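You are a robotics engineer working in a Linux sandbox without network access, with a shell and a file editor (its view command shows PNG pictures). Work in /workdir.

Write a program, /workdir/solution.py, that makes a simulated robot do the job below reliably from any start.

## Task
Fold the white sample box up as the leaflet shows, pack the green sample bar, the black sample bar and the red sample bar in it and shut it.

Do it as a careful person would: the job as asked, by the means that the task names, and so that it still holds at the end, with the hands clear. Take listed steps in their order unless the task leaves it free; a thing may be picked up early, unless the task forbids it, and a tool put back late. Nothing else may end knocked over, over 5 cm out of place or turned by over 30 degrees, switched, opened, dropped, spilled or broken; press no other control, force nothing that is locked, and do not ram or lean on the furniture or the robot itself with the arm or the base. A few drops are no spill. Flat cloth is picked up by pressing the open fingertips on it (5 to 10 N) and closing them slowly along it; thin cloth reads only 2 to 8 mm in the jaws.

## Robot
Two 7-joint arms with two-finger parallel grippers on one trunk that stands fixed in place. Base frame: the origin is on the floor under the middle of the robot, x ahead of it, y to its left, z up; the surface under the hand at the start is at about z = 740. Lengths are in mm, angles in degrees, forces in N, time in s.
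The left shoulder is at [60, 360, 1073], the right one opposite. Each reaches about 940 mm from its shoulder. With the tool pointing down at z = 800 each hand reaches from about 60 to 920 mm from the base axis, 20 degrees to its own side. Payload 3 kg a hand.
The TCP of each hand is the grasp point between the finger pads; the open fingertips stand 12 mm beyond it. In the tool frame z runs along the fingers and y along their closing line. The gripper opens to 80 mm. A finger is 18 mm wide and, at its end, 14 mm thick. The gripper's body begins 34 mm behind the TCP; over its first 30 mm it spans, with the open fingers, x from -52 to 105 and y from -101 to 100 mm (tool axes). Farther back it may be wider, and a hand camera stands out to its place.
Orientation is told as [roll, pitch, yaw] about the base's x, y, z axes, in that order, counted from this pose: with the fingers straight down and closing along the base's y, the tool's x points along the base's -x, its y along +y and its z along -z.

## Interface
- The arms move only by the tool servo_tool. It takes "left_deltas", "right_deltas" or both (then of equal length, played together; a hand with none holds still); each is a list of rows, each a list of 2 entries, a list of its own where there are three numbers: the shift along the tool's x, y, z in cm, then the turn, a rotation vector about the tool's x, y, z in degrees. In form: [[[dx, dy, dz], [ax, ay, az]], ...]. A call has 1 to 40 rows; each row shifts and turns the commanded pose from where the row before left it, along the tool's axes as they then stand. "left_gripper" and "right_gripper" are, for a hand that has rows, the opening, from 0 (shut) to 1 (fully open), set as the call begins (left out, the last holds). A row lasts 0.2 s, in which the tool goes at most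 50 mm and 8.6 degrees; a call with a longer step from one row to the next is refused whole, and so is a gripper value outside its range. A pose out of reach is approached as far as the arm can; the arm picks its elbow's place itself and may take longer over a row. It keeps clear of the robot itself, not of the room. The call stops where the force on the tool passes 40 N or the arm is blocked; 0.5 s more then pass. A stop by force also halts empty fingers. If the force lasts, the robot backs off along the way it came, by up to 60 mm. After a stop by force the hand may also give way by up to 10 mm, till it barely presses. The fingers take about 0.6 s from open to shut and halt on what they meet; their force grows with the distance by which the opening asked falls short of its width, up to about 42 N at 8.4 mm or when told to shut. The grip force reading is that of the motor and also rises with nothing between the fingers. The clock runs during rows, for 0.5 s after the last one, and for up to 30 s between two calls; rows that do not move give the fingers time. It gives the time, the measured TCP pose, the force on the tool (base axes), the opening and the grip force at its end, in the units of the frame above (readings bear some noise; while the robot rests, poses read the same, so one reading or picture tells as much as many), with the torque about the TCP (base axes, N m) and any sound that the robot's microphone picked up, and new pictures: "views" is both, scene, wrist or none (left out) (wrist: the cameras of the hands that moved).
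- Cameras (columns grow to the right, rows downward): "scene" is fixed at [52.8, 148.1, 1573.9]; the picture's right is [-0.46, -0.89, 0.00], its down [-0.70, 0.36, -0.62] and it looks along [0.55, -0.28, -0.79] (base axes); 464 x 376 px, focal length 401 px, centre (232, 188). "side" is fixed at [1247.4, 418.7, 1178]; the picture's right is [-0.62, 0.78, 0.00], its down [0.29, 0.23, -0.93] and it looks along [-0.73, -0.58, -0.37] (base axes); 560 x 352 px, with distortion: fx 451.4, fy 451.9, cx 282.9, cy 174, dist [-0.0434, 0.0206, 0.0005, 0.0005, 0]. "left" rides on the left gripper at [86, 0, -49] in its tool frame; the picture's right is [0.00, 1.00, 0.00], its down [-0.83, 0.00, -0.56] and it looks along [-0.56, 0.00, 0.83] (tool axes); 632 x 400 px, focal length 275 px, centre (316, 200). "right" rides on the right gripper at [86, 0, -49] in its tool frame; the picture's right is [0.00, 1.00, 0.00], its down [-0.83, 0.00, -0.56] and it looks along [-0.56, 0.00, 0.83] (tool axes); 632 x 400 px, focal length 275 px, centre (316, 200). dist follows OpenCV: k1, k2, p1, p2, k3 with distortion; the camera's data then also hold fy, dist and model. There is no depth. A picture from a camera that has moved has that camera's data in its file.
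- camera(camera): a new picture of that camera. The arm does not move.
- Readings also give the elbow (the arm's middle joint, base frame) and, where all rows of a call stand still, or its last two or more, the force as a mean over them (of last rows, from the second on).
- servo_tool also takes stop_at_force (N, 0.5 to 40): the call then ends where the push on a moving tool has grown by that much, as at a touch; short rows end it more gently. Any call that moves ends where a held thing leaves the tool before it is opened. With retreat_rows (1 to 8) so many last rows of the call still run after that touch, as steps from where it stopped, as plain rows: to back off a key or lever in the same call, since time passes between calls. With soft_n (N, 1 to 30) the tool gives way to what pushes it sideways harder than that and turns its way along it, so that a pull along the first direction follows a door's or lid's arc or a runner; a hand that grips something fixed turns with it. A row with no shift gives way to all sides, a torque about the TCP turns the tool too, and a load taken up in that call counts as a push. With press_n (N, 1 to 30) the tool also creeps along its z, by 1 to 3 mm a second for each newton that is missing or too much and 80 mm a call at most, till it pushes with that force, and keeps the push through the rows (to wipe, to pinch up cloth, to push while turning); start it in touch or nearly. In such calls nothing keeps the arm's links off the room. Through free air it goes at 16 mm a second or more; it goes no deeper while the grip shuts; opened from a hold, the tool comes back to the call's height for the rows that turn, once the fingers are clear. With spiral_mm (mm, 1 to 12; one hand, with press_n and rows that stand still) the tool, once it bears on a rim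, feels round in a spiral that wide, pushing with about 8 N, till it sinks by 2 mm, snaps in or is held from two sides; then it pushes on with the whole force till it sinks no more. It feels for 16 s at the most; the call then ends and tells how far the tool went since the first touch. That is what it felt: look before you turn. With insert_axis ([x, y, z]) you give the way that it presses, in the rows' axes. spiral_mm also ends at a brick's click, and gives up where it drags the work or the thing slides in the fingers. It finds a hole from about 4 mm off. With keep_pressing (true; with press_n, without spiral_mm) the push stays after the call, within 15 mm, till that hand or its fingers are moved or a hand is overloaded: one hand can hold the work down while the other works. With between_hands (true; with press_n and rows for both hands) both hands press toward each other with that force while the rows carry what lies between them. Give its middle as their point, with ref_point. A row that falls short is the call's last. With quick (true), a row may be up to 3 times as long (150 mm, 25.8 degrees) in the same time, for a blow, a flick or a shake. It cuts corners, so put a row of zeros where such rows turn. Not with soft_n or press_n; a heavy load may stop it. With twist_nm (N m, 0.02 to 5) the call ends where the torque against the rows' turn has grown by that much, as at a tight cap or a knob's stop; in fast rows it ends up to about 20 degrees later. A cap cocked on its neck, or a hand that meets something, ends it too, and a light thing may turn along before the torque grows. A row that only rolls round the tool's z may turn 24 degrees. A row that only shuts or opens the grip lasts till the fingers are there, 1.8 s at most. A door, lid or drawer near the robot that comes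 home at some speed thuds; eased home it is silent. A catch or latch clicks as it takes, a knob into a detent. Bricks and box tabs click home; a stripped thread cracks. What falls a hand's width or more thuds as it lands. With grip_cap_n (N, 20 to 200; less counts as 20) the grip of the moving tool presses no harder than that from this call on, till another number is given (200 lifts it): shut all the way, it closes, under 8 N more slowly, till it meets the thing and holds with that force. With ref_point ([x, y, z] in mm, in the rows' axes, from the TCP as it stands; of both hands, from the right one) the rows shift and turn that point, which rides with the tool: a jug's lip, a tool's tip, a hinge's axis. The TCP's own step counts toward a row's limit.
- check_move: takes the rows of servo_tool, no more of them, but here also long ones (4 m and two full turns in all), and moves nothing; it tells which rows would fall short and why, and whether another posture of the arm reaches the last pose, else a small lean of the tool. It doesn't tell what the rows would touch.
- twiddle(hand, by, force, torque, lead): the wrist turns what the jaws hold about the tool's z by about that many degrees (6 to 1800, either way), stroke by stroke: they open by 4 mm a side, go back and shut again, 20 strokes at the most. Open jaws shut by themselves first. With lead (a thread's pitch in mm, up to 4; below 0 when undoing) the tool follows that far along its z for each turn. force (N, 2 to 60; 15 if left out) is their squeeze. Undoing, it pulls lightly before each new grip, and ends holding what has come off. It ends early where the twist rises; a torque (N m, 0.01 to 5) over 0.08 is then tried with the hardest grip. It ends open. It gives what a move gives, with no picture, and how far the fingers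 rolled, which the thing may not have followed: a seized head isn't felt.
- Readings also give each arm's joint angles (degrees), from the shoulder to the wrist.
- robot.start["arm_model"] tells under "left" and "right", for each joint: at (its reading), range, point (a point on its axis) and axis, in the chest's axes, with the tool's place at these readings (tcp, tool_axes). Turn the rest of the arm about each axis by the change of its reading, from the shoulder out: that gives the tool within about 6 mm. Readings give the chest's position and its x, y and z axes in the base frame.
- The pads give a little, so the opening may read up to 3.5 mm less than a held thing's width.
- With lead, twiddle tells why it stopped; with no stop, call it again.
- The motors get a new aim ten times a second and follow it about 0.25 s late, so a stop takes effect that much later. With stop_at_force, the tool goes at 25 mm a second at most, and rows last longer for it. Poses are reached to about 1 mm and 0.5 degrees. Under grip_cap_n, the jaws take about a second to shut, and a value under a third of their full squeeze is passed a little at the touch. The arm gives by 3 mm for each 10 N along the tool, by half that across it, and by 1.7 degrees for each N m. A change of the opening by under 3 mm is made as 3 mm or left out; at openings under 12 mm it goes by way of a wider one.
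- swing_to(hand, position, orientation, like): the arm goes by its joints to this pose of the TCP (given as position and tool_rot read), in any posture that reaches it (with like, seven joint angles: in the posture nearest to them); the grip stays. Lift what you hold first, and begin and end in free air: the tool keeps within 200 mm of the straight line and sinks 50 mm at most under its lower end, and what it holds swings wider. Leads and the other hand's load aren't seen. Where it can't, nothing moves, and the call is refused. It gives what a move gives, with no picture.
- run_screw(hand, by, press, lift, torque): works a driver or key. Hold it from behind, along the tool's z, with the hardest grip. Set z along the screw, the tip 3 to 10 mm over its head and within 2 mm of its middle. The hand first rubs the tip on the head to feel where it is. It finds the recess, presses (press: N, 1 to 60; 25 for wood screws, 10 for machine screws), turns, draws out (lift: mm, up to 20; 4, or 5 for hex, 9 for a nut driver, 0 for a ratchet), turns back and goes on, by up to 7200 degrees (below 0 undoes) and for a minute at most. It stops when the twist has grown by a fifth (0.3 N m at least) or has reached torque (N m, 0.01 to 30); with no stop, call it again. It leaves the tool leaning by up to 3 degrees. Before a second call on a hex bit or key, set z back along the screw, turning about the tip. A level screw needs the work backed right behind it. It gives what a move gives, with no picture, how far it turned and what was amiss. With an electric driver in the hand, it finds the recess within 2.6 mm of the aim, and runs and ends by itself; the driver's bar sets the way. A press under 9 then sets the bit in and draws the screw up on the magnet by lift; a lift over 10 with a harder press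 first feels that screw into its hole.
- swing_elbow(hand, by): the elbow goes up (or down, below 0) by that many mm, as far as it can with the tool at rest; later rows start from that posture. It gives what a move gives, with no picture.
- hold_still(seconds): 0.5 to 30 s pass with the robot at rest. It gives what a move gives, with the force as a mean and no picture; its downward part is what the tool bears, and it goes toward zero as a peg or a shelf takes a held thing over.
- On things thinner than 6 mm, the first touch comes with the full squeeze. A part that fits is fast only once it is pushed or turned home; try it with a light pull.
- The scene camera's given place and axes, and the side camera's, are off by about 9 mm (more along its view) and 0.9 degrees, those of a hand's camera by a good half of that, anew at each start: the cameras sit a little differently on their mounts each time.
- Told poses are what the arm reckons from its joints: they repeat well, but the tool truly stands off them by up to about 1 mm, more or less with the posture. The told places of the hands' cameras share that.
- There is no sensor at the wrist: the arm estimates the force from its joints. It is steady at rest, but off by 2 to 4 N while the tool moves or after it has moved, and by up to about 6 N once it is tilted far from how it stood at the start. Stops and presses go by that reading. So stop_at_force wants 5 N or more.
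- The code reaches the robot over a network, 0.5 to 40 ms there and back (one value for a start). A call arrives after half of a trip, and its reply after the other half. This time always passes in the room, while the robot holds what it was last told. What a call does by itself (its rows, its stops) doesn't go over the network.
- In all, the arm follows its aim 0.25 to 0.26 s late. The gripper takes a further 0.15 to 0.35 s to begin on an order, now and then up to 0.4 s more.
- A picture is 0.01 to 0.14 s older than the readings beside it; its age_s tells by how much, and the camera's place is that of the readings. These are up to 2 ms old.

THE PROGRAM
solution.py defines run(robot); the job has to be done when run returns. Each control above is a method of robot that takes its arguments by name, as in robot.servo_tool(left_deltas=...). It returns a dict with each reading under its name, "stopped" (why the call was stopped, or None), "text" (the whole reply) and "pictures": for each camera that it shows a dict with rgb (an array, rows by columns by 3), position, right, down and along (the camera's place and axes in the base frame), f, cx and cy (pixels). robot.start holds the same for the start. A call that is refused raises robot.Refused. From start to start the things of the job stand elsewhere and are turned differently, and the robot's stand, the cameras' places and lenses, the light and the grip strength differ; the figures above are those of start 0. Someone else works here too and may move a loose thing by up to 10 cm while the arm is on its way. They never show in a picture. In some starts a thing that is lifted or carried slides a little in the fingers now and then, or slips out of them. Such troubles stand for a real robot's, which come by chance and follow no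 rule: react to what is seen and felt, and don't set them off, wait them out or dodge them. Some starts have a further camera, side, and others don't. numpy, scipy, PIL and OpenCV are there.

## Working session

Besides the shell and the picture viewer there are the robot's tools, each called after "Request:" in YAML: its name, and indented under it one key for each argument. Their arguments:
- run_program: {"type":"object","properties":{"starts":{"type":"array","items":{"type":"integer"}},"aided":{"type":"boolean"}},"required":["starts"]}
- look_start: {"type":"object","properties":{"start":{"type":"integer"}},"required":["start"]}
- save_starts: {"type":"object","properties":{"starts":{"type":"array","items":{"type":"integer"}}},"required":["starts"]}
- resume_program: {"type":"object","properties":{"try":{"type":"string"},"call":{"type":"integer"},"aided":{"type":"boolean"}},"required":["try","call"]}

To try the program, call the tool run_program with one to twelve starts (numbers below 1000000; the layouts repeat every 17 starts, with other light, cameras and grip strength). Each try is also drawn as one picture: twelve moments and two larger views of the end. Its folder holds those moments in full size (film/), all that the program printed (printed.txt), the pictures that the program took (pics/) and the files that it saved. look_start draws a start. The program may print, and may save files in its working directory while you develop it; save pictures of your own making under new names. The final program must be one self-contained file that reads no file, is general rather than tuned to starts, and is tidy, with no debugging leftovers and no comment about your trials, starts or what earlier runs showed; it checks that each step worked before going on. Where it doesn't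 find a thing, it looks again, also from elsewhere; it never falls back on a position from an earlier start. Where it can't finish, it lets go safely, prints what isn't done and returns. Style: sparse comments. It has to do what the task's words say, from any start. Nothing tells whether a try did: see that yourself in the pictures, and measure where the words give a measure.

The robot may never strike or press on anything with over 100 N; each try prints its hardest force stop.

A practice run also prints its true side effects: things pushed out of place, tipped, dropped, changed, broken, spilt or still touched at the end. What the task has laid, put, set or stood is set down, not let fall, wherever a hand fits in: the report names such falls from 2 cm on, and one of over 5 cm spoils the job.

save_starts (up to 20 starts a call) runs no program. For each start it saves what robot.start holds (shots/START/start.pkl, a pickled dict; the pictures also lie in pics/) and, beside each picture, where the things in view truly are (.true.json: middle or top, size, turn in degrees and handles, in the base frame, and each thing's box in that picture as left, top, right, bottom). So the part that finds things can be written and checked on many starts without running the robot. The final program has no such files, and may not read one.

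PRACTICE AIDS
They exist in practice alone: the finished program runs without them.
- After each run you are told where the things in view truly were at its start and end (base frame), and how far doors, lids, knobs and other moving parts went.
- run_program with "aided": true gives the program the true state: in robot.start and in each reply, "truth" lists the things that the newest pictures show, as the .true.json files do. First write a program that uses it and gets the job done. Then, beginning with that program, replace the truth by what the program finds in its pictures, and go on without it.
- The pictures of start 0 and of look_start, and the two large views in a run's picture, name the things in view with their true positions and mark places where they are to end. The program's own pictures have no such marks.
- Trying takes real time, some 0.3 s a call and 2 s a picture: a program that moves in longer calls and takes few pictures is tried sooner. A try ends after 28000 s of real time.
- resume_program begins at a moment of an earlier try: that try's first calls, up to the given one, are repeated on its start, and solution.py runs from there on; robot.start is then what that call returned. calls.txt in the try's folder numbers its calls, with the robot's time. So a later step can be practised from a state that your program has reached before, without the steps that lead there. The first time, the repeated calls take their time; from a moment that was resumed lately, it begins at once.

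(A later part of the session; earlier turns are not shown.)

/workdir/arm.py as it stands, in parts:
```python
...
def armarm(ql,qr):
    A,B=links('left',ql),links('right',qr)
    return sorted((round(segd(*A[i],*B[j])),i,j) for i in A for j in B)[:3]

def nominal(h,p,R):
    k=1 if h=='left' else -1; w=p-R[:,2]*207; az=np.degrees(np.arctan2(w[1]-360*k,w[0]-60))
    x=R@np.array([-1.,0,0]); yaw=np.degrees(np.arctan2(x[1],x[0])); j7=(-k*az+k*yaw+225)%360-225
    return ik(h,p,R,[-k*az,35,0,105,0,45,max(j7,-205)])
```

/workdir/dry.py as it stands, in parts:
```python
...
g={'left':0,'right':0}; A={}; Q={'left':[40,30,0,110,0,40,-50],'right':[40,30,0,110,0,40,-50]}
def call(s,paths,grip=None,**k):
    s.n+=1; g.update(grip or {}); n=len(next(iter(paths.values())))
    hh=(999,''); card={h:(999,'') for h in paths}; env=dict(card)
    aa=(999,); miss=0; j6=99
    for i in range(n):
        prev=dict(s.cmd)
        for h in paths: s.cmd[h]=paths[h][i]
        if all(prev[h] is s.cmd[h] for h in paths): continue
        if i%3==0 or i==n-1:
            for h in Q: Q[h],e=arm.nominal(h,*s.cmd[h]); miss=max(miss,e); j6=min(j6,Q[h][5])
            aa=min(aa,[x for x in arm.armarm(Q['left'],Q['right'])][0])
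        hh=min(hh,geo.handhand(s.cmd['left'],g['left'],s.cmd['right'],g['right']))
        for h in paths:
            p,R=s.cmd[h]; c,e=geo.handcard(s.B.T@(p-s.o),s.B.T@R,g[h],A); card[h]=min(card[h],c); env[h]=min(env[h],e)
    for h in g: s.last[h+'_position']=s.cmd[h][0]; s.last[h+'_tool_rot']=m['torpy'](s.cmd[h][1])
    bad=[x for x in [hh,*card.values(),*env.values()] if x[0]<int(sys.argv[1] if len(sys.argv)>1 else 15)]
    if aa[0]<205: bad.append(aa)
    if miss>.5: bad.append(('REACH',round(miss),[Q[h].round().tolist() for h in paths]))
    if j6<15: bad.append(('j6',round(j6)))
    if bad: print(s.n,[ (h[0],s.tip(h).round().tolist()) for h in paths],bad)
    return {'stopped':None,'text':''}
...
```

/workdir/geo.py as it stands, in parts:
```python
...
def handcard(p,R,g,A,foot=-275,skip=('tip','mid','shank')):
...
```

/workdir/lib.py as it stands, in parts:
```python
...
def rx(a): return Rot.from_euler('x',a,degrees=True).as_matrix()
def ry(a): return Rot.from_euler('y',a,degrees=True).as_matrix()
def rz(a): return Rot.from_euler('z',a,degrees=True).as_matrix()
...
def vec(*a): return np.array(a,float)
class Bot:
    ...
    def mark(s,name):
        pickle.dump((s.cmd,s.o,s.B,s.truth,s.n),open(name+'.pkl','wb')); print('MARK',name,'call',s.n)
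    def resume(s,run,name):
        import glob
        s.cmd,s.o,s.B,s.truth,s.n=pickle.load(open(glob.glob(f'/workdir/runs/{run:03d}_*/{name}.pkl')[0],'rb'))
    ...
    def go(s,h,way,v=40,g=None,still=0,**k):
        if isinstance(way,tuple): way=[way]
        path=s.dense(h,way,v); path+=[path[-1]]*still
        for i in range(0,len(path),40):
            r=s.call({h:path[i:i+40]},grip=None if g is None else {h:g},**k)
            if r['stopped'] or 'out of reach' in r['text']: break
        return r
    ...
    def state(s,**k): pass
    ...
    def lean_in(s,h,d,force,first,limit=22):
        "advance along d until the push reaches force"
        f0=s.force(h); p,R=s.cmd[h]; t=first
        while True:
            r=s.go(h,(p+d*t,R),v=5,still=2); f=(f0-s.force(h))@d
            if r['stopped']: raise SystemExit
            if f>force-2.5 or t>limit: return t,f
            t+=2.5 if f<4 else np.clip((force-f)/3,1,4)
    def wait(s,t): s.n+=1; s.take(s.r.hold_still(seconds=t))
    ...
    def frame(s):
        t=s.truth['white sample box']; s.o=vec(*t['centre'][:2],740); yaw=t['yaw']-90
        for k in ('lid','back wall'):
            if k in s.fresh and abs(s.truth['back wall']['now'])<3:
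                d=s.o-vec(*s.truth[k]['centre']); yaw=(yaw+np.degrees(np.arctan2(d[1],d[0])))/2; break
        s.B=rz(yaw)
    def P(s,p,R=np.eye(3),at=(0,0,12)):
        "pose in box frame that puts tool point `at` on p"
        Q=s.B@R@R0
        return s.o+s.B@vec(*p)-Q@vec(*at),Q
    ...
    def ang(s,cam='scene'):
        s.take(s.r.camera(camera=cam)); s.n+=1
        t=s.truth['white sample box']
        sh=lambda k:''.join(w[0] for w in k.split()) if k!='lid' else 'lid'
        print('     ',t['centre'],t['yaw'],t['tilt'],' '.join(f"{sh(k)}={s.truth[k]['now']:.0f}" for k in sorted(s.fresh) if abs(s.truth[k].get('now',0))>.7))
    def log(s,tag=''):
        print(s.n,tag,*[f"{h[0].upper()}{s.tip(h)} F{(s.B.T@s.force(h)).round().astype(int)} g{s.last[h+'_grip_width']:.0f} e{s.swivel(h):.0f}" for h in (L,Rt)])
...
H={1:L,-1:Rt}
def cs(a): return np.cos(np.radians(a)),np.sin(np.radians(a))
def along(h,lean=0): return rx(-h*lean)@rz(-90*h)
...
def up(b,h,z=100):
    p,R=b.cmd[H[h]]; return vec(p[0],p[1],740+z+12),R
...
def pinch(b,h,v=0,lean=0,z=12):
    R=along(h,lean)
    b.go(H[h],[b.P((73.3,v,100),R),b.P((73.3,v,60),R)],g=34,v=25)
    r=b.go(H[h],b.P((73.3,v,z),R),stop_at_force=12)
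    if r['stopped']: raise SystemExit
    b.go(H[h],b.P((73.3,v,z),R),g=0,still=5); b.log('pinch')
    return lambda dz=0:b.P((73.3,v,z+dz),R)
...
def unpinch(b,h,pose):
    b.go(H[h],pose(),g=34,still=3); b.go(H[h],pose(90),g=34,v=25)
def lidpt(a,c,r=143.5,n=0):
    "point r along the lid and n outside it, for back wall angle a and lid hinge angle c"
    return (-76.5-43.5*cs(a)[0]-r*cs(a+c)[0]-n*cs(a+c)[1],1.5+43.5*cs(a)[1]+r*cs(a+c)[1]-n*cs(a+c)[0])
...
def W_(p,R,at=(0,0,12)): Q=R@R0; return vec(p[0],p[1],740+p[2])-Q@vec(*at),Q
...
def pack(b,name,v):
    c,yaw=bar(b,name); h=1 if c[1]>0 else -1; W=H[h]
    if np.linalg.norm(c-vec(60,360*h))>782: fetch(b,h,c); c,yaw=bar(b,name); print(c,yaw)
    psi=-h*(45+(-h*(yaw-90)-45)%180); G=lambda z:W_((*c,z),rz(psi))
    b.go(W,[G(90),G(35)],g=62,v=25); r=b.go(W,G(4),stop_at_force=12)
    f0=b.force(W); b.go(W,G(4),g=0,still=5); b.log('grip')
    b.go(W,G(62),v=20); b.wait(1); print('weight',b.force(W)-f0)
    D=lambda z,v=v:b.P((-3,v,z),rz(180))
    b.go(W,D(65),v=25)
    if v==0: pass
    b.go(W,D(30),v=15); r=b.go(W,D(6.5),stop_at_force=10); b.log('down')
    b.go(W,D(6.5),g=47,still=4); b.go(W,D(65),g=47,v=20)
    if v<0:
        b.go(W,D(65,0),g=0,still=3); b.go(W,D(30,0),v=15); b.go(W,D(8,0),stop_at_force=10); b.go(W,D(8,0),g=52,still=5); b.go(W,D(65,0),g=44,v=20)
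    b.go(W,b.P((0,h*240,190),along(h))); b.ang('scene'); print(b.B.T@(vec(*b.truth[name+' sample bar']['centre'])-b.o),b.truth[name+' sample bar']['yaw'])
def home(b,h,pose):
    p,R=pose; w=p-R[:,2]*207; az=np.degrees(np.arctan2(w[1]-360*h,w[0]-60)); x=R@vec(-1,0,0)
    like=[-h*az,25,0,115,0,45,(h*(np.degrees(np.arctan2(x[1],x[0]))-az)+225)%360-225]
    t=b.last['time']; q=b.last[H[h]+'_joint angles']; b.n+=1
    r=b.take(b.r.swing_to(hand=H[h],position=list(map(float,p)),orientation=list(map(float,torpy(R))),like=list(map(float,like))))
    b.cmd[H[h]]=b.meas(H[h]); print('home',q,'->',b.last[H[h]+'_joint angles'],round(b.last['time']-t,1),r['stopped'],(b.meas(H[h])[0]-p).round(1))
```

```bash
cd /workdir; python3 - <<'EOF'
s=open('lib.py').read()
s=s.replace("r=b.go(W,D(6.5),stop_at_force=10); b.log('down')","r=b.go(W,D(7.5),v=5); b.log('down')").replace("b.go(W,D(6.5),g=47,still=4)","b.go(W,D(7.5),g=47,still=4)")
s+='''def behind(b,a,c,r,v=0,gap=0):
    "upright closed finger, camera forward, bearing on the lid's outside"
    if a+c<90: u,z=lidpt(a,c,143.5,1.5); u-=9+gap; z-=143.5-r
    else: u,z=lidpt(a,c,r,10.5+gap)
    return b.P((u,v,z),rz(180),(0,0,3))
'''
open('lib.py','w').write(s)
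EOF
cat > e.py <<'EOF'
def run(robot):
    b=Bot(robot); b.resume(25,'n'); b.state(rs=88,ls=88,rfe=90,lfe=90,rbe=90,lbe=90,fw=90,wt=80,iw=100,lf=97,llw=97,rlw=94,bw=20,lid=27)
    home(b,1,b.P((0,240,190),along(1))); home(b,-1,b.P((0,-240,190),along(-1)))
    pack(b,'green',0); b.mark('o')
    p,R=behind(b,20,27,120,0,15)
    b.go(L,[b.P((-200,150,200),rz(-150)),(p+vec(0,0,90),R),(p,R)],g=0,v=25); b.log('behind')
    for a0,a1,c0,c1,r0,r1 in ((20,55,27,40,120,118),(55,82,40,50,118,118),(82,90,50,68,118,120),(90,90,68,80,120,122),(90,90,80,90,122,124)):
        r=b.go(L,[behind(b,a0+(a1-a0)*t,c0+(c1-c0)*t,r0+(r1-r0)*t) for t in np.linspace(0,1,12)]); b.log(f'close {a1} {c1}'); b.state(bw=a1,lid=c1); b.ang('side')
        if r['stopped']: break
    b.mark('p')
    print(b.lean_in(L,vec(0,0,-1),12,3)); b.log('pressed'); b.ang('side'); b.wait(5)
    b.go(L,[up(b,1,150),b.P((0,240,190),along(1))],v=15); b.ang('side'); b.ang('scene')
EOF
cat lib.py e.py > solution.py;  python3 dry.py 8 | cut -c1-200
```

```text
(12, 0)
[807.  24.] -118.0
356 [('l', [227.0, 30.0, 35.0])] [('REACH', 11, [[24.0, 82.0, 0.0, 27.0, -0.0, 69.0, -184.0]])]
357 [('l', [227.0, 30.0, 4.0])] [('REACH', 15, [[24.0, 84.0, 0.0, 27.0, -0.0, 66.0, -184.0]])]
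358 [('l', [227.0, 30.0, 4.0])] [('REACH', 15, [[24.0, 84.0, 0.0, 27.0, -0.0, 66.0, -184.0]])]
359 [('l', [227.0, 30.0, 62.0])] [('REACH', 13, [[24.0, 80.0, 0.0, 27.0, -0.0, 72.0, -184.0]])]
weight [0. 0. 0.]
[226.6  30.1   9. ] -118.0
-- o
369 [('l', [-102.0, 0.0, 147.0])] [(3, 'body-lf')]
373 [('l', [31.0, -0.0, 91.0])] [(-1, 'body-lf')]
-- p
(12, 0)
```

Request:
resume_program:
  try: "025_start0"
  call: 349
  aided: true

```text
start 0: the program ran to its end; ended at 690 s after 39 calls; force stops 1, the hardest at 43 N; side effects: none; picture: runs/026_start0/film.png
truly, at the start (base frame, mm): white sample box middle [585.0, -111.0, 741.0], turned 81.0 degrees; green sample bar middle [807.0, 24.0, 749.0], turned -118.0 degrees; white sample box inside top [584.0, -111.0, 743.0], turned 81.0 degrees; black sample bar middle [825.0, -121.0, 749.0], turned -166.0 degrees; red sample bar middle [829.0, -229.0, 749.0], turned -4.0 degrees; sample box leaflet middle [538.0, -405.0, 873.0], turned -177.0 degrees; white sample box left back ear middle [470.0, -212.0, 741.0], turned to 0.0 degrees (shut 90.0, open 0.0); white sample box left side middle [567.0, -228.0, 741.0], turned to 0.0 degrees (shut 90.0, open 0.0); white sample box left lid wing middle [377.0, -187.0, 741.0], turned to 0.0 degrees (shut 90.0, open 0.0); white sample box right side middle [604.0, 6.0, 741.0], turned to 0.0 degrees (shut 90.0, open 0.0); white sample box right back ear middle [507.0, 21.0, 741.0], turned to 0.0 degrees (shut 90.0, open 0.0); white sample box right front ear middle [703.0, -10.0, 741.0], turned to -0.0 degrees (shut 90.0, open 0.0); white sample box left front ear middle [666.0, -243.0, 741.0], turned to -0.0 degrees (shut 90.0, open 0.0); white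 sample box back wall middle [488.0, -95.0, 741.0], turned to -0.0 degrees (shut 90.0, open 0.0); white sample box lid middle [396.0, -81.0, 741.0], turned to 0.0 degrees (shut 90.0, open 0.0); white sample box right lid wing middle [411.0, 26.0, 741.0], turned to 0.0 degrees (shut 90.0, open 0.0)
truly, at the end (base frame, mm): white sample box middle [710.0, -12.0, 741.0], turned 89.0 degrees; green sample bar middle [705.0, -11.0, 752.0], turned -91.0 degrees; white sample box inside top [709.0, -12.0, 743.0], turned 89.0 degrees; black sample bar middle [705.0, -72.0, 752.0], turned -91.0 degrees; red sample bar middle [705.0, 51.0, 752.0], turned 92.0 degrees; white sample box right lid wing middle [577.0, 81.0, 837.0], turned to 93.2 degrees (shut 90.0, open 0.0); white sample box left lid wing middle [575.0, -100.0, 837.0], turned to 96.5 degrees (shut 90.0, open 0.0); sample box leaflet middle [538.0, -405.0, 873.0], turned -177.0 degrees; white sample box lid flap middle [547.0, -10.0, 896.0], turned to 98.0 degrees (shut 90.0, open 0.0); white sample box left back ear middle [637.0, -83.0, 763.0], turned to 91.9 degrees (shut 90.0, open 0.0); white sample box right back ear middle [639.0, 62.0, 763.0], turned to 92.3 degrees (shut 90.0, open 0.0); white sample box left side middle [709.0, -108.0, 763.0], turned to 88.8 degrees (shut 90.0, open 0.0); white sample box right side middle [711.0, 85.0, 763.0], turned to 88.8 degrees (shut 90.0, open 0.0); white sample box lid middle [563.0, -10.0, 827.0], turned to 32.5 degrees (shut 90.0, open 0.0); white sample box back wall middle [615.0, -11.0, 752.0], turned to 30.0 degrees (shut 90.0, open 0.0); white sample box right front ear middle [784.0, 58.0, 764.0], turned to 89.5 degrees (shut 90.0, open 0.0)
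truly, parts that move: white sample box left back ear turns from 90 (shut) to 0 (open) degrees: 0 at the start, 0 to 98.1 on the way, 91.9 at the end; white sample box left side turns from 90 (shut) to 0 (open) degrees: 0 at the start, 0 to 88.8 on the way, 88.8 at the end; white sample box left lid wing turns from 90 (shut) to 0 (open) degrees: 0 at the start, 0 to 104.9 on the way, 96.5 at the end; white sample box right side turns from 90 (shut) to 0 (open) degrees: 0 at the start, 0 to 88.8 on the way, 88.8 at the end; white sample box right back ear turns from 90 (shut) to 0 (open) degrees: 0 at the start, 0 to 97.9 on the way, 92.3 at the end; white sample box right front ear turns from 90 (shut) to 0 (open) degrees: -0 at the start, -0 to 90 on the way, 89.5 at the end; white sample box left front ear turns from 90 (shut) to 0 (open) degrees: -0 at the start, -0 to -0 on the way, -0 at the end; white sample box back wall turns from 90 (shut) to 0 (open) degrees: -0 at the start, -0 to 64.7 on the way, 30 at the end
89 iw=97 lbe=92 llw=97 ls=89 rbe=92 rfe=90 rlw=94 rs=89 wt=82
(8, np.float64(8.200000000000001))
354 on bar 15.0 L[225.   28.6  21.3] F[-6  3  8] g0 e60 R[   0.1 -239.8  190.4] F[-1  0 -1] g44 e-12
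355 fetched L[167.4  30.7  18.6] F[2 2 4] g0 e62 R[   0.2 -240.   190.2] F[-1  0 -1] g44 e-12
      [582.0, -11.0, 741.0] 91.0 0 fw=89 iw=97 llw=97 ls=89 rbe=92 rfe=90 rs=89 wt=82
[748.  26.] -118.0
360 grip L[166.5  32.9   4.5] F[1 1 1] g40 e55 R[   0.3 -239.9  190.2] F[-1  0  0] g44 e-12
weight [ 0.   0.  -1.9]
365 down L[-3.2 -0.3 11.6] F[-3  3  7] g40 e81 R[   0.1 -240.   190.3] F[-1  0 -1] g44 e-12
      [582.0, -11.0, 741.0] 91.0 0 fw=89 iw=97 lbe=92 llw=97 ls=89 rbe=92 rfe=90 rlw=94 rs=89 wt=82
[-2.  0. 12.] -89.0
MARK o call 369
370 behind L[-242.1    0.9   88.7] F[0 3 0] g0 e40 R[   0.1 -239.9  190.3] F[-2 -1 -1] g44 e-12
371 close 55 40 L[-102.5    0.9  147. ] F[-1  1  0] g0 e41 R[   0.2 -239.9  190.3] F[-2 -1 -1] g44 e-12
      [582.0, -11.0, 741.0] 91.0 0 bw=46 lbe=92 llw=97 ls=89 lid=50 lf=98 rbe=92 rlw=94 rs=89 wt=82
373 close 82 50 L[-12.3   1.  131.3] F[-3  1  3] g0 e51 R[   0.1 -239.9  190.3] F[-1 -1  0] g44 e-12
      [613.0, -10.0, 741.0] 91.0 0 bw=59 iw=97 lbe=94 llw=97 ls=89 lid=66 lf=98 rbe=94 rlw=94 rs=89 wt=82
375 close 90 68 L[29.1  0.2 91.1] F[-1  1  1] g0 e54 R[   0.2 -240.   190.3] F[-1 -1  0] g44 e-12
      [682.0, -9.0, 741.0] 91.0 0 bw=60 iw=97 lbe=95 llw=97 ls=89 lid=65 lf=98 rbe=95 rlw=94 rs=89 wt=82
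377 close 90 80 L[40.5 -0.9 72.5] F[-5  2  8] g0 e54 R[   0.1 -239.9  190.4] F[-1 -1  0] g44 e-12
      [704.0, -10.0, 741.0] 90.0 0 bw=63 iw=97 lbe=95 llw=97 ls=89 lid=64 lf=121 rbe=95 rlw=94 rs=89 wt=82
   ! 379 stopped in row 12 (left hand): the force on the tool passed its limit at 43 N (the readings are from after the stop); the commanded pose is now the measured one
379 close 90 90 L[46.4 -4.4 72.3] F[-4  2  6] g0 e55 R[   0.2 -239.9  190.4] F[-2 -2 -1] g44 e-12
      [709.0, -11.0, 741.0] 89.0 0 bw=64 iw=97 lbe=97 llw=96 ls=89 lid=63 lf=128 rbe=97 rlw=93 rs=89 wt=82
MARK p call 380
(np.float64(7.033333333333333), np.float64(10.0))
383 pressed L[46.1 -5.3 70.6] F[-6  3 16] g0 e56 R[  -0.1 -239.9  190.5] F[-2 -2 -1] g44 e-12
      [710.0, -11.0, 741.0] 89.0 0 bw=65 iw=97 lbe=98 llw=96 ls=89 lid=63 lf=138 rbe=98 rlw=93 rs=89 wt=82
      [710.0, -12.0, 741.0] 89.0 0 bw=30 lbe=92 llw=96 ls=89 lid=32 lf=98 rbe=92 rfe=90 rlw=93 rs=89
      [710.0, -12.0, 741.0] 89.0 0 bw=30 lbe=92 llw=96 ls=89 lid=32 lf=98 rbe=92 rfe=90 rlw=93 rs=89
```

```bash
cd /workdir
python3 - <<'EOF'
s=open('lib.py').read()
s=s[:s.index('def behind')]+'''def behind(b,a,c,r,v=0,gap=0,tilt=0):
    "closed finger, camera backward, bearing on the lid's outside"
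    if a+c<90: u,z=lidpt(a,c,143.5,1.5); u-=9+gap; z-=143.5-r
    else: u,z=lidpt(a,c,r,10.5+gap)
    return b.P((u,v,z),ry(-tilt),(0,0,3))
'''
open('lib.py','w').write(s)
EOF
cat > e.py <<'EOF'
def run(robot):
    b=Bot(robot); b.resume(26,'o'); b.state(rs=88,ls=88,rfe=90,lfe=90,rbe=90,lbe=90,fw=90,wt=80,iw=100,lf=97,llw=97,rlw=94,bw=20,lid=27)
    V=30; K=lambda u,z:b.P((u,-15,z),ry(10)@rz(180),(0,0,3))
    b.go(Rt,[K(100,120),K(98,22)],g=80,v=25); b.go(Rt,K(88,22),v=5); b.log('block')
    p,R=behind(b,20,27,120,V,15)
    b.go(L,[b.P((-200,150,200),rz(-30)),(p+vec(0,0,90),R),(p,R)],g=0,v=25)
    def sweep(s0,s1,n=12):
        r=b.go(L,[behind(b,*(q:=vec(*s0)+(vec(*s1)-vec(*s0))*t)[:3],V,0,q[3]) for t in np.linspace(0,1,n)]); b.log(f'to {s1}'); b.state(bw=s1[0],lid=s1[1]); b.ang('side')
        if r['stopped']: raise SystemExit
    sweep((20,27,120,0),(48,50,120,0))
    sweep((48,50,120,0),(62,44,60,25))
    sweep((62,44,60,25),(82,36,10,25))
    b.go(L,b.P((-76.5-10.5-3,V,38),ry(-25),(0,0,3)),v=5); b.log('wall'); b.ang('side')
    print(b.lean_in(L,b.B@vec(1,0,0),16,5)); b.log('wall'); b.ang('side'); b.wait(6); b.mark('p')
    sweep((90,36,5,25),(80,40,60,20))
    sweep((80,40,60,20),(75,42,120,10))
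    b.go(Rt,[K(100,22),K(110,120),b.P((0,-240,190),along(-1))],v=25); b.ang('side'); b.frame()
    sweep((75,42,120,10),(88,58,122,10))
    sweep((88,58,122,10),(90,72,124,5))
    sweep((90,72,124,5),(90,82,126,0),6); b.mark('q')
    sweep((90,82,126,0),(90,89,126,0),6)
    print(b.lean_in(L,vec(0,0,-1),12,4)); b.log('pressed'); b.ang('side'); b.wait(5)
    b.go(L,[up(b,1,150),b.P((0,240,190),along(1))],v=15); b.ang('side'); b.ang('scene')
EOF
cat lib.py e.py > solution.py;  python3 dry.py 8 | cut -c1-200
```

```text
372 [('l', [-240.0, 30.0, 88.0])] [(4, 'block-lf'), (201, 'l7', 'fore')]
373 [('l', [-99.0, 30.0, 145.0])] [(3, 'body-lf'), (137, 'l7', 'fore')]
375 [('l', [-87.0, 30.0, 92.0])] [(-1, 'block-lf'), (137, 'l7', 'fore')]
377 [('l', [-83.0, 30.0, 50.0])] [(-1, 'block-lid'), (178, 'l7', 'fore'), ('j6', 15)]
379 [('l', [-86.0, 30.0, 30.0])] [(189, 'l7', 'fore'), ('j6', 15)]
381 [('l', [-81.0, 30.0, 30.0])] [(5, 'block-lid'), (192, 'l7', 'fore'), ('j6', 15)]
(12, 0)
-- p
384 [('l', [-60.0, 30.0, 93.0])] [(153, 'l7', 'fore'), ('j6', 15)]
386 [('l', [-41.0, 30.0, 146.0])] [(120, 'l7', 'fore')]
388 [('r', [0.0, -240.0, 190.0])] [(126, 'l7', 'fore')]
390 [('l', [19.0, 30.0, 113.0])] [(-1, 'body-lf')]
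392 [('l', [39.0, 30.0, 84.0])] [(6, 'body-lf')]
-- q
(12, 0)
```

```bash
cd /workdir; cat > t1.py <<'EOF'
from lib import *
import arm,geo
class B(Bot):
    def __init__(s,x,y,hd): s.o=vec(x,y,740); s.B=rz(hd)
for (x,y,hd) in ((582,-10,0),(582,-90,0),(582,45,0),(582,-10,-20),(620,-10,0)):
  b=B(x,y,hd)
  for ll,lr,tf in ((15,15,15),(20,20,15),(25,20,25),(25,25,25)):
    K=b.P((88,0,24),rx(lr)@ry(tf)@rz(180),(0,0,3)); qr,e=arm.nominal('right',*K); out=[]
    for a,c,r,T in ((48,50,120,10),(62,44,60,25),(90,36,0,25),(80,40,60,25),(75,42,120,25),(88,60,120,25)):
        u,z=lidpt(a,c,r,10.5); W=b.P((u,0,z),rx(-ll)@ry(-T),(0,0,3)); ql,e2=arm.nominal('left',*W)
        out.append((arm.armarm(ql,qr)[0][0],round(ql[5])))
    print(x,y,hd,ll,lr,tf,round(e),out)
EOF
python3 t1.py
```

```text
582 -10 0 15 15 15 0 [(172, 13), (202, -11), (221, -18), (185, -9), (156, 2), (132, 0)]
582 -10 0 20 20 15 0 [(187, 11), (213, -17), (232, -22), (196, -15), (171, -6), (146, -6)]
582 -10 0 25 20 25 0 [(211, 12), (237, -22), (258, -27), (222, -20), (196, -12), (175, -10)]
582 -10 0 25 25 25 0 [(219, 12), (243, -22), (263, -27), (229, -20), (204, -12), (183, -10)]
582 -90 0 15 15 15 0 [(157, 16), (193, 6), (212, -8), (176, 5), (143, 8), (123, 7)]
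582 -90 0 20 20 15 0 [(172, 12), (205, -9), (227, -15), (188, -8), (158, 1), (138, 0)]
582 -90 0 25 20 25 0 [(195, 11), (228, -17), (252, -21), (213, -14), (181, -7), (166, -6)]
582 -90 0 25 25 25 0 [(203, 11), (233, -17), (257, -21), (219, -14), (189, -7), (174, -6)]
582 45 0 15 15 15 0 [(183, 12), (208, -16), (226, -22), (191, -14), (166, -2), (138, -5)]
582 45 0 20 20 15 0 [(197, 12), (220, -21), (236, -26), (203, -18), (181, -9), (153, -8)]
582 45 0 25 20 25 0 [(224, 13), (244, -26), (261, -31), (229, -23), (208, -15), (183, -14)]
582 45 0 25 25 25 0 [(231, 13), (250, -26), (266, -31), (236, -23), (215, -15), (191, -14)]
582 -10 -20 15 15 15 0 [(209, 20), (230, -14), (240, -19), (208, 2), (187, 4), (146, 6)]
582 -10 -20 20 20 15 0 [(219, 22), (237, 7), (245, -23), (216, 7), (197, 8), (157, 10)]
582 -10 -20 25 20 25 0 [(251, 25), (268, 12), (281, -27), (251, 12), (229, 12), (189, 14)]
582 -10 -20 25 25 25 0 [(256, 25), (272, 12), (283, -27), (255, 12), (234, 12), (195, 14)]
620 -10 0 15 15 15 0 [(168, 16), (195, -8), (214, -14), (180, 0), (154, 2), (133, 2)]
620 -10 0 20 20 15 0 [(185, 14), (208, -14), (228, -19), (193, -12), (170, -4), (148, -1)]
620 -10 0 25 20 25 0 [(208, 14), (226, -19), (245, -24), (214, -17), (194, -1), (176, 2)]
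620 -10 0 25 25 25 0 [(217, 14), (234, -19), (252, -24), (222, -17), (203, -1), (184, 2)]
```

```bash
cd /workdir; cat > t1.py <<'EOF'
from lib import *
import arm,geo
class B(Bot):
    def __init__(s,x,y,hd): s.o=vec(x,y,740); s.B=rz(hd)
for (x,y,hd) in ((600,-10,0),(600,-90,0),(600,45,0),(640,-90,0),(640,45,0),(600,-90,-20),(600,45,-20)):
  b=B(x,y,hd)
  for ll,lr,tf in ((0,20,20),):
    K=b.P((88,0,28),rx(lr)@ry(tf)@rz(180),(0,0,3)); qr,e=arm.nominal('right',*K); out=[]
    for a,c,r,T in ((48,50,120,10),(62,44,60,25),(75,40,30,22),(90,36,0,20),(60,30,0,20)):
        u,z=lidpt(a,c,r,10.5); W=b.P((u,0,z),rx(-ll)@ry(-T),(0,0,3)); ql,e2=arm.nominal('left',*W)
        out.append((arm.armarm(ql,qr)[0][0],round(ql[5])))
    print(x,y,hd,ll,lr,tf,round(e),out)
EOF
python3 t1.py
```

```text
600 -10 0 0 20 20 0 [(158, 29), (184, 17), (181, 16), (181, 15), (195, 14)]
600 -90 0 0 20 20 0 [(135, 35), (161, 23), (159, 22), (162, 21), (179, 20)]
600 45 0 0 20 20 0 [(173, 26), (196, 14), (193, 12), (194, 11), (208, 11)]
640 -90 0 0 20 20 0 [(133, 37), (152, 23), (150, 23), (151, 22), (163, 20)]
640 45 0 0 20 20 10 [(178, 28), (191, 14), (190, 13), (191, 12), (203, 11)]
600 -90 -20 0 20 20 0 [(190, 29), (222, 10), (219, 10), (221, 9), (241, 8)]
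600 45 -20 0 20 20 0 [(216, 22), (238, -7), (235, 1), (239, 1), (262, -9)]
```

```bash
cd /workdir; cat > t1.py <<'EOF'
from lib import *
import arm,geo
class B(Bot):
    def __init__(s,x,y,hd): s.o=vec(x,y,740); s.B=rz(hd)
for hd in (-45,-70,-90):
 for (x,y) in ((600,-90),(600,45)):
  b=B(x,y,hd)
  for ll,lr,tf in ((0,0,15),):
    K=b.P((88,0,24),rx(lr)@ry(tf)@rz(180),(0,0,3)); qr,e=arm.nominal('right',*K); out=[]
    for a,c,r,T in ((30,27,143,0),(48,50,120,10),(62,44,60,25),(90,36,0,25),(80,45,120,25),(88,60,120,25),(90,90,120,25)):
        u,z=lidpt(a,c,r,10.5); W=b.P((u,0,z),rx(-ll)@ry(-T),(0,0,3)); ql,e2=arm.nominal('left',*W)
        out.append((arm.armarm(ql,qr)[0][0],round(ql[5]),round(ql[1])))
    print(x,y,hd,round(e),out)
EOF
python3 t1.py
```

```text
600 -90 -45 0 [(282, 32, 11), (210, 27, 20), (235, 1, 28), (244, -6, 36), (169, 10, 29), (133, 12, 38), (124, 10, 49)]
600 45 -45 0 [(308, 28, 2), (231, 22, 10), (251, 4, 20), (251, -13, 32), (186, 8, 20), (150, 8, 28), (124, 6, 40)]
600 -90 -70 0 [(314, 35, 15), (237, 32, 22), (256, 16, 29), (251, 14, 36), (192, 21, 30), (155, 21, 38), (124, 19, 49)]
600 45 -70 0 [(334, 31, 9), (256, 29, 14), (265, 20, 21), (251, 18, 29), (209, 22, 20), (164, 21, 28), (124, 18, 39)]
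600 -90 -90 0 [(332, 39, 23), (254, 39, 27), (265, 30, 32), (251, 28, 39), (207, 34, 32), (164, 32, 39), (124, 29, 48)]
600 45 -90 0 [(338, 36, 17), (262, 36, 18), (265, 33, 25), (251, 30, 32), (213, 35, 23), (164, 32, 29), (124, 28, 38)]
```

```bash
cd /workdir
python3 - <<'EOF'
s=open('lib.py').read()
s=s[:s.index('def behind')]+'''def behind(b,a,c,r,tilt=25,gap=0):
    "closed finger, camera backward, bearing on the lid's outside"
    if a+c<90-tilt:
        k,n=cs(tilt); u,z=lidpt(a,c,143.5,1.5); u+=-(9+gap)*k+(143.5-r)*n; z-=(9+gap)*n+(143.5-r)*k
    else: u,z=lidpt(a,c,r,10.5+gap)
    return b.P((u,0,z),ry(-tilt),(0,0,3))
def sweep(b,*keys,step=9,show=True):
    for s0,s1 in zip(keys,keys[1:]):
        s0,s1=vec(*s0),vec(*s1); n=int(np.linalg.norm(behind(b,*s0)[0]-behind(b,*s1)[0])/step)+2
        r=b.go(L,[behind(b,*(s0+(s1-s0)*t)) for t in np.linspace(0,1,n)]); b.log(f'to {s1}'); b.state(bw=s1[0],lid=s1[1]); b.ang('side')
        if r['stopped']: raise SystemExit
def swing(b,h,pose,goal,yaw):
    o0=b.o.copy(); y0=np.degrees(np.arctan2(b.B[1,0],b.B[0,0])); o1=vec(*goal,740); way=[]
    for t in np.linspace(0,1,int(max(np.linalg.norm(o1-o0)/10,abs(yaw-y0)/3))+2)[1:]:
        b.o=o0+(o1-o0)*t; b.B=rz(y0+(yaw-y0)*t); way.append(pose())
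    b.go(H[h],way,still=2)
def rest(b,h): return W_((520,b.o[1]+h*250,200),rz(-90*h))
'''
s=s.replace("D=lambda z,v=v:b.P((-3,v,z),rz(180))","D=lambda z,v=v:b.P((-3,v,z),rz(90-90*h))").replace("b.go(W,b.P((0,h*240,190),along(h)))","b.go(W,rest(b,h))")
s=s.replace("b.go(W,D(30),v=15); r=b.go(W,D(7.5),v=5); b.log('down')","b.go(W,D(22),v=15); r=b.go(W,D(6),stop_at_force=7); b.log('down')").replace("b.go(W,D(7.5),g=47,still=4)","b.go(W,b.cmd[W],g=47,still=4)")
s=s.replace("psi=-h*(45+(-h*(yaw-90)-45)%180)","psi=-h*(20+(-h*(yaw-90)-20)%180)")
open('lib.py','w').write(s)
EOF
cat > e.py <<'EOF'
def run(robot):
    b=Bot(robot); b.resume(24,'k2'); b.state(rs=88,ls=88,rfe=90,lfe=90,rbe=90,lbe=90,fw=90,wt=80,iw=100,lf=97,llw=97,rlw=94)
    b.go(L,rest(b,1)); home(b,1,rest(b,1))
    R=along(-1,20); unpinch(b,-1,lambda dz=0:b.P((73.3,-55,18+dz),R))
    pose=pinch(b,-1,0,0,14); swing(b,-1,pose,(565,-10),-90); b.ang('side'); b.log()
    p,R=behind(b,0,-2,128,25,12)
    b.go(L,[(p+vec(0,0,120),R),(p,R)],g=0,v=22)
    sweep(b,(0,-2,128,25,12),(0,0,128,25,-1),(10,14,128,25,-1),(28,32,125,25,0),(48,48,122,25,0))
    b.wait(3)
    sweep(b,(48,48,122,25,0),(18,24,122,25,10),step=18)
    p,R=b.cmd[L]; b.go(L,[(p+vec(0,25,0),R),(p+vec(0,25,110),R),rest(b,1)],v=25)
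    unpinch(b,-1,pose); b.go(Rt,rest(b,-1)); b.ang('side'); b.frame(); b.mark('m')
    pack(b,'red',41); pack(b,'black',-41); pack(b,'green',0); b.mark('o')
    K=lambda u,z:b.P((u,0,z),ry(12)@rz(180),(0,0,3))
    b.go(Rt,[K(100,120),K(98,24)],g=80,v=25); b.go(Rt,K(88,24),v=5); b.log('block')
    p,R=behind(b,18,24,122,25,12); b.go(L,[(p+vec(0,20,110),R),(p+vec(0,20,0),R)],g=0,v=25)
    sweep(b,(18,24,122,25,12),(48,50,120,25,0),(62,44,60,25,0),(82,36,10,25,0))
    b.go(L,b.P((-76.5-10.5-3,0,38),ry(-25),(0,0,3)),v=5); b.log('wall'); b.ang('side')
    print(b.lean_in(L,b.B@vec(1,0,0),14,5)); b.log('wall'); b.ang('side'); b.wait(6); b.mark('p')
    sweep(b,(90,36,5,25),(84,42,60,25),(82,50,118,25))
    b.go(Rt,[K(100,24),K(130,120),rest(b,-1)],v=25); b.ang('side'); b.frame()
    sweep(b,(82,50,118,25),(90,68,122,12),(90,80,124,5)); b.mark('q')
    sweep(b,(90,80,124,5),(90,89,126,0),step=5)
    print(b.lean_in(L,vec(0,0,-1),12,4)); b.log('pressed'); b.ang('side'); b.wait(5)
    b.go(L,[up(b,1,150),rest(b,1)],v=15); b.ang('side'); b.ang('scene')
EOF
cat lib.py e.py > solution.py; python3 - <<'EOF'
s=open('/workdir/dry.py').read()
s=s.replace("c,e=geo.handcard(s.B.T@(p-s.o),s.B.T@R,g[h],A)","c,e=geo.handcard(s.B.T@(p-s.o),s.B.T@R,g[h],A,-2000)")
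s=s.replace("    if aa[0]<205:","    if aa[0]<(200 if 'fore' in aa else 140):")
open('/workdir/dry.py','w').write(s)
EOF
python3 dry.py 8 | cut -c1-200
```

```text
270 [('r', [73.0, -55.0, 18.0])] [(6, 'body-wt')]
277 [('l', [-272.0, -0.0, -36.0])] [(0, 'block-lf'), (-32, 'cam-table')]
278 [('l', [-260.0, -0.0, -26.0])] [(-1, 'body-lf'), (-32, 'cam-table')]
280 [('l', [-248.0, 0.0, 40.0])] [(-1, 'body-lf'), (-22, 'cam-table')]
-- m
weight [0. 0. 0.]
302 [('r', [-3.0, 41.0, 6.0])] [(7, 'body-rs')]
303 [('r', [-3.0, 41.0, 6.0])] [(7, 'body-rs')]
[219. 264.   9.] -4.0
(12, 0)
[ 825. -121.] -166.0
314 [('r', [111.0, 260.0, 4.0])] [('REACH', 2, [[17.0, 84.0, 0.0, 27.0, -0.0, 69.0, -87.0]])]
315 [('r', [111.0, 260.0, 4.0])] [('REACH', 2, [[17.0, 84.0, 0.0, 27.0, -0.0, 69.0, -87.0]])]
weight [0. 0. 0.]
320 [('r', [-3.0, -41.0, 6.0])] [(7, 'body-ls')]
321 [('r', [-3.0, -41.0, 6.0])] [(7, 'body-ls')]
[111. 260.   9.] -166.0
(12, 0)
[807.  24.] -118.0
336 [('l', [-34.0, 242.0, 35.0])] [('REACH', 11, [[24.0, 82.0, 0.0, 27.0, -0.0, 69.0, -4.0]])]
337 [('l', [-34.0, 242.0, 4.0])] [('REACH', 15, [[24.0, 84.0, 0.0, 27.0, -0.0, 66.0, -4.0]])]
338 [('l', [-34.0, 242.0, 4.0])] [('REACH', 15, [[24.0, 84.0, 0.0, 27.0, -0.0, 66.0, -4.0]])]
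339 [('l', [-34.0, 242.0, 62.0])] [('REACH', 13, [[24.0, 80.0, 0.0, 27.0, -0.0, 72.0, -4.0]])]
weight [0. 0. 0.]
343 [('l', [-3.0, 0.0, 6.0])] [(7, 'body-rs')]
344 [('l', [-3.0, 0.0, 6.0])] [(7, 'body-rs')]
[-34. 242.   9.] -118.0
-- o
353 [('l', [-87.0, 0.0, 92.0])] [(-1, 'block-lf')]
355 [('l', [-83.0, 0.0, 50.0])] [(-1, 'block-lid')]
359 [('l', [-81.0, 0.0, 30.0])] [(5, 'block-lid')]
(12, 0)
-- p
362 [('l', [-50.0, 0.0, 91.0])] [(7, 'block-lid')]
368 [('l', [35.0, -0.0, 92.0])] [(-1, 'body-lf')]
-- q
(12, 0)
```

```bash
cd /workdir; sed -i 's/behind(b,0,-2,128,25,12)/behind(b,0,-1,135,25,12)/; s/(0,-2,128,25,12),(0,0,128,25,-1),(10,14,128,25,-1)/(0,-1,135,25,12),(0,0,135,25,-1),(10,14,133,25,-1)/' e.py; cat lib.py e.py > solution.py; python3 dry.py 8 | cut -c1-200 | head -5
```

```text
270 [('r', [73.0, -55.0, 18.0])] [(6, 'body-wt')]
277 [('l', [-275.0, -0.0, -27.0])] [(7, 'block-lf'), (-23, 'cam-table')]
278 [('l', [-263.0, -0.0, -19.0])] [(3, 'body-lf'), (-23, 'cam-table')]
280 [('l', [-250.0, 0.0, 45.0])] [(3, 'body-lf'), (-15, 'cam-table')]
-- m
```

Request:
resume_program:
  try: "024_start0"
  call: 268
  aided: true

```text
start 0: the program ran to its end; ended at 643 s after 87 calls; force stops 1, the hardest at 47 N; side effects: carton front is still touched; carton lid is still touched; picture: runs/027_start0/film.png
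truly, at the start (base frame, mm): white sample box middle [585.0, -111.0, 741.0], turned 81.0 degrees; green sample bar middle [807.0, 24.0, 749.0], turned -118.0 degrees; white sample box inside top [584.0, -111.0, 743.0], turned 81.0 degrees; black sample bar middle [825.0, -121.0, 749.0], turned -166.0 degrees; red sample bar middle [829.0, -229.0, 749.0], turned -4.0 degrees; sample box leaflet middle [538.0, -405.0, 873.0], turned -177.0 degrees; white sample box left back ear middle [470.0, -212.0, 741.0], turned to 0.0 degrees (shut 90.0, open 0.0); white sample box left side middle [567.0, -228.0, 741.0], turned to 0.0 degrees (shut 90.0, open 0.0); white sample box left lid wing middle [377.0, -187.0, 741.0], turned to 0.0 degrees (shut 90.0, open 0.0); white sample box right side middle [604.0, 6.0, 741.0], turned to 0.0 degrees (shut 90.0, open 0.0); white sample box right back ear middle [507.0, 21.0, 741.0], turned to 0.0 degrees (shut 90.0, open 0.0); white sample box right front ear middle [703.0, -10.0, 741.0], turned to -0.0 degrees (shut 90.0, open 0.0); white sample box left front ear middle [666.0, -243.0, 741.0], turned to -0.0 degrees (shut 90.0, open 0.0); white sample box back wall middle [488.0, -95.0, 741.0], turned to -0.0 degrees (shut 90.0, open 0.0); white sample box lid middle [396.0, -81.0, 741.0], turned to 0.0 degrees (shut 90.0, open 0.0); white sample box right lid wing middle [411.0, 26.0, 741.0], turned to 0.0 degrees (shut 90.0, open 0.0)
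truly, at the end (base frame, mm): white sample box middle [575.0, -8.0, 741.0], turned 1.0 degrees; green sample bar middle [562.0, -7.0, 752.0], turned -179.0 degrees; white sample box inside top [575.0, -7.0, 743.0], turned 1.0 degrees; black sample bar middle [727.0, -96.0, 749.0], turned -165.0 degrees; red sample bar middle [624.0, -5.0, 752.0], turned 1.0 degrees; white sample box front wall middle [576.0, -85.0, 763.0], turned to 89.4 degrees (shut 90.0, open 0.0); white sample box inner wall middle [576.0, -78.0, 764.0], turned to 96.8 degrees (shut 90.0, open 0.0); white sample box wall top middle [576.0, -82.0, 785.0], turned to 82.1 degrees (shut 90.0, open 0.0); white sample box lid flap middle [574.0, 53.0, 871.0], turned to 97.9 degrees (shut 90.0, open 0.0); white sample box lid middle [574.0, 90.0, 810.0], turned to 107.4 degrees (shut 90.0, open 0.0); white sample box left lid wing middle [484.0, 72.0, 808.0], turned to 98.4 degrees (shut 90.0, open 0.0); white sample box left side middle [478.0, -10.0, 763.0], turned to 88.8 degrees (shut 90.0, open 0.0); white sample box right lid wing middle [664.0, 75.0, 808.0], turned to 98.6 degrees (shut 90.0, open 0.0); white sample box right side middle [672.0, -7.0, 763.0], turned to 88.8 degrees (shut 90.0, open 0.0); white sample box left back ear middle [499.0, 53.0, 763.0], turned to 116.7 degrees (shut 90.0, open 0.0); white sample box back wall middle [574.0, 90.0, 741.0], turned to -0.0 degrees (shut 90.0, open 0.0)
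truly, parts that move: white sample box left back ear turns from 90 (shut) to 0 (open) degrees: 0 at the start, 0 to 156.8 on the way, 116.7 at the end; white sample box left side turns from 90 (shut) to 0 (open) degrees: 0 at the start, 0 to 88.9 on the way, 88.8 at the end; white sample box left lid wing turns from 90 (shut) to 0 (open) degrees: 0 at the start, 0 to 98.5 on the way, 98.4 at the end; white sample box right side turns from 90 (shut) to 0 (open) degrees: 0 at the start, 0 to 88.9 on the way, 88.8 at the end; white sample box right back ear turns from 90 (shut) to 0 (open) degrees: 0 at the start, 0 to 157.3 on the way, 92.2 at the end; white sample box right front ear turns from 90 (shut) to 0 (open) degrees: -0 at the start, -0 to -0 on the way, -0 at the end; white sample box left front ear turns from 90 (shut) to 0 (open) degrees: -0 at the start, -0 to -0 on the way, -0 at the end; white sample box back wall turns from 90 (shut) to 0 (open) degrees: -0 at the start, -1 to 11.8 on the way, -0 at the end
the row's line, as far along as the tool go
303 down L[-250.8  -44.8  199.8] F[-2 -2  0] g0 e-1 R[-2.  40.7  6. ] F[ 0 -2 -1] g40 e44
      [565.0, -11.0, 741.0] 0.0 0 fw=89 iw=97 lbe=92 llw=97 lid=36 lf=98 rbe=92 rlw=94 wt=82
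[-3. 41. 12.] 0.0
      [565.0, -11.0, 741.0] 0.0 0 fw=89 iw=97 lbe=92 llw=97 lid=36 lf=98 rbe=92 rlw=94 wt=82
(8, np.float64(7.5))
310 on bar 15.0 L[-250.9  -45.   200.1] F[-1 -2  0] g0 e-1 R[109.9 258.4  19.9] F[ 2 -4  6] g0 e11
311 fetched L[-251.   -44.9  199.9] F[-1 -1  0] g0 e-1 R[110.4 222.9  18.2] F[1 2 3] g0 e10
      [565.0, -11.0, 741.0] 0.0 0 llw=97 lid=36 lf=98 rlw=94 rs=89 wt=82
[ 789. -122.] -168.0
316 grip L[-251.   -44.8  199.9] F[-2  0  0] g0 e-1 R[112.1 223.5   4.7] F[-1 -1 -1] g40 e36
weight [-0.1 -1.5 -3.7]
   ! 319 stopped in row 5 (right hand): the held thing left the tool; the commanded pose is now the measured one
321 down L[-250.9  -44.9  200. ] F[-2  0  0] g0 e-1 R[ -3.4 -41.3   6.1] F[ 0 -1  0] g0 e66
      [577.0, -11.0, 742.0] 0.0 0 fw=89 iw=97 lbe=92 llw=97 lid=36 lf=98 rbe=92 rlw=94 wt=82
[ 85. 162.   9.] -165.0
      [577.0, -11.0, 742.0] 0.0 0 fw=89 iw=97 lbe=92 llw=97 lid=36 lf=98 rbe=92 rlw=94 wt=82
(8, np.float64(9.6))
333 on bar 15.0 L[-33.5 241.5  21.2] F[-4 -6 10] g0 e43 R[248.2 -44.6 200.6] F[ 0 -2 -2] g44 e-12
334 fetched L[-34.2 183.7  18.6] F[1 2 5] g0 e44 R[248.3 -44.3 200.5] F[ 1 -2 -2] g44 e-12
      [577.0, -11.0, 742.0] 0.0 0 fw=89 iw=97 lid=36 rbe=92 rlw=94 rs=89 wt=82
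[747.  26.] -118.0
339 grip L[-38.  181.2   3.9] F[-3  0  0] g40 e-19 R[248.2 -44.3 200.4] F[ 1 -1 -1] g44 e-12
weight [ 0.8  0.8 -2.5]
344 down L[-3.6 -0.7  6.7] F[-2  1  0] g40 e6 R[248.3 -44.3 200.5] F[ 0 -2 -1] g44 e-12
      [577.0, -11.0, 741.0] 0.0 0 fw=89 iw=97 lbe=92 llw=97 lid=36 lf=98 rbe=92 rlw=94 wt=82
[-2.  0. 12.] 180.0
MARK o call 348
350 block L[-250.7  -44.7  200.4] F[-2 -1  0] g47 e0 R[86.1 -0.3 15.6] F[ 2 -1 -1] g80 e75
352 to [ 48.  50. 120.  25.   0.] L[-95.9   0.1 147. ] F[-2 -1  1] g0 e-15 R[85.4 -0.3 15.9] F[ 1 -1 -1] g80 e75
      [577.0, -9.0, 741.0] 0.0 0 bw=7 fw=89 iw=97 lbe=92 llw=97 ls=89 lid=94 lf=98 rlw=94 rs=89 wt=82
   ! 354 stopped in row 7 (left hand): the force on the tool passed its limit at 47 N (the readings are from after the stop); the commanded pose is now the measured one
354 to [62. 44. 60. 25.  0.] L[-82.4   1.5 137.4] F[-1  2  4] g0 e-14 R[85.6 -0.2 16. ] F[ 2 -2 -2] g80 e75
      [575.0, -8.0, 741.0] 1.0 0 fw=89 iw=97 lbe=117 llw=98 ls=89 lid=107 lf=98 rlw=99 rs=89 wt=82
```

```bash
cd /workdir; head -22 runs/027_start0/printed.txt | cut -c1-170
```

```text
home [8.7, -2.0, 5.9, 140.5, 0.3, 41.4, -75.9] -> [8.6, -2.1, 5.8, 140.7, 0.3, 41.4, -76.1] 1.5 None [ 0.   0.6 -0.2]
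275 pinch L[-56.4 251.4 199.9] F[-1  2  0] g0 e-1 R[72.5 -1.  13.9] F[-2  0 -2] g9 e-3
      [565.0, -11.0, 742.0] 0.0 0 fw=90 iw=98 lbe=92 llw=97 ls=89 lf=98 rbe=92 rs=89 wt=83
277  L[-251.1  -44.9  199.9] F[-2 -1  0] g0 e-1 R[74.7 -0.3 13.9] F[ 1 -2 -1] g9 e53
279 to [  0.   0. 135.  25.  -1.] L[-263.1   -0.   -19.2] F[-3 -1  0] g0 e-8 R[75.6 -0.4 13.9] F[ 2 -2  0] g9 e54
      [565.0, -12.0, 742.0] 0.0 0 fw=90 iw=98 lbe=92 llw=97 ls=89 lf=98 rbe=92 rlw=94 rs=89 wt=83
281 to [ 10.  14. 133.  25.  -1.] L[-250.6   -0.5   46. ] F[-6  0  0] g0 e-10 R[76.2 -0.5 13.8] F[ 4 -3 -1] g9 e54
      [565.0, -12.0, 742.0] 0.0 0 fw=90 iw=98 lbe=92 llw=97 ls=89 lid=11 lf=98 rbe=92 rlw=94 rs=89 wt=83
283 to [ 28.  32. 125.  25.   0.] L[-185.1   -0.   117. ] F[-4  0  2] g0 e-6 R[75.2 -0.4 13.9] F[ 2 -1 -1] g9 e53
      [565.0, -11.0, 742.0] 0.0 0 bw=11 fw=90 iw=98 lbe=92 llw=97 ls=89 lid=52 lf=98 rlw=94 rs=89 wt=83
285 to [ 48.  48. 122.  25.   0.] L[-99.5   0.6 148.6] F[-3  0  0] g0 e-1 R[75.  -0.4 13.9] F[ 1 -1 -1] g9 e53
      [565.0, -11.0, 742.0] 0.0 1 bw=12 fw=90 iw=98 llw=97 ls=89 lid=89 lf=98 rbe=92 rlw=94 rs=89 wt=83
288 to [ 18.  24. 122.  25.  10.] L[-237.2    2.6   80.5] F[-17   1  11] g0 e-12 R[79.2 -0.1 13.9] F[10 -2  1] g9 e55
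      [566.0, -16.0, 743.0] 0.0 1 fw=90 iw=98 lbe=92 llw=97 ls=89 lid=37 lf=126 rbe=92 rlw=94 rs=89 wt=83
      [565.0, -11.0, 742.0] 0.0 0 bw=-1 fw=89 iw=97 lbe=92 llw=97 lid=35 lf=98 rbe=92 rlw=94 wt=82
MARK m call 294
      [565.0, -11.0, 742.0] 0.0 0 bw=-1 fw=89 iw=97 lbe=92 llw=97 lid=35 lf=98 rbe=92 rlw=94 wt=82
298 grip L[-250.8  -44.8  199.8] F[-1 -2  0] g0 e-1 R[218.3 264.4   3.2] F[-1 -3 -2] g40 e23
weight [ 1.  -1.6 -1. ]
   ! 303 stopped in row 1 (right hand): the force on the tool changed by as much as was asked; the commanded pose now lies on the row's line, as far along as the tool go
303 down L[-250.8  -44.8  199.8] F[-2 -2  0] g0 e-1 R[-2.  40.7  6. ] F[ 0 -2 -1] g40 e44
      [565.0, -11.0, 741.0] 0.0 0 fw=89 iw=97 lbe=92 llw=97 lid=36 lf=98 rbe=92 rlw=94 wt=82
```

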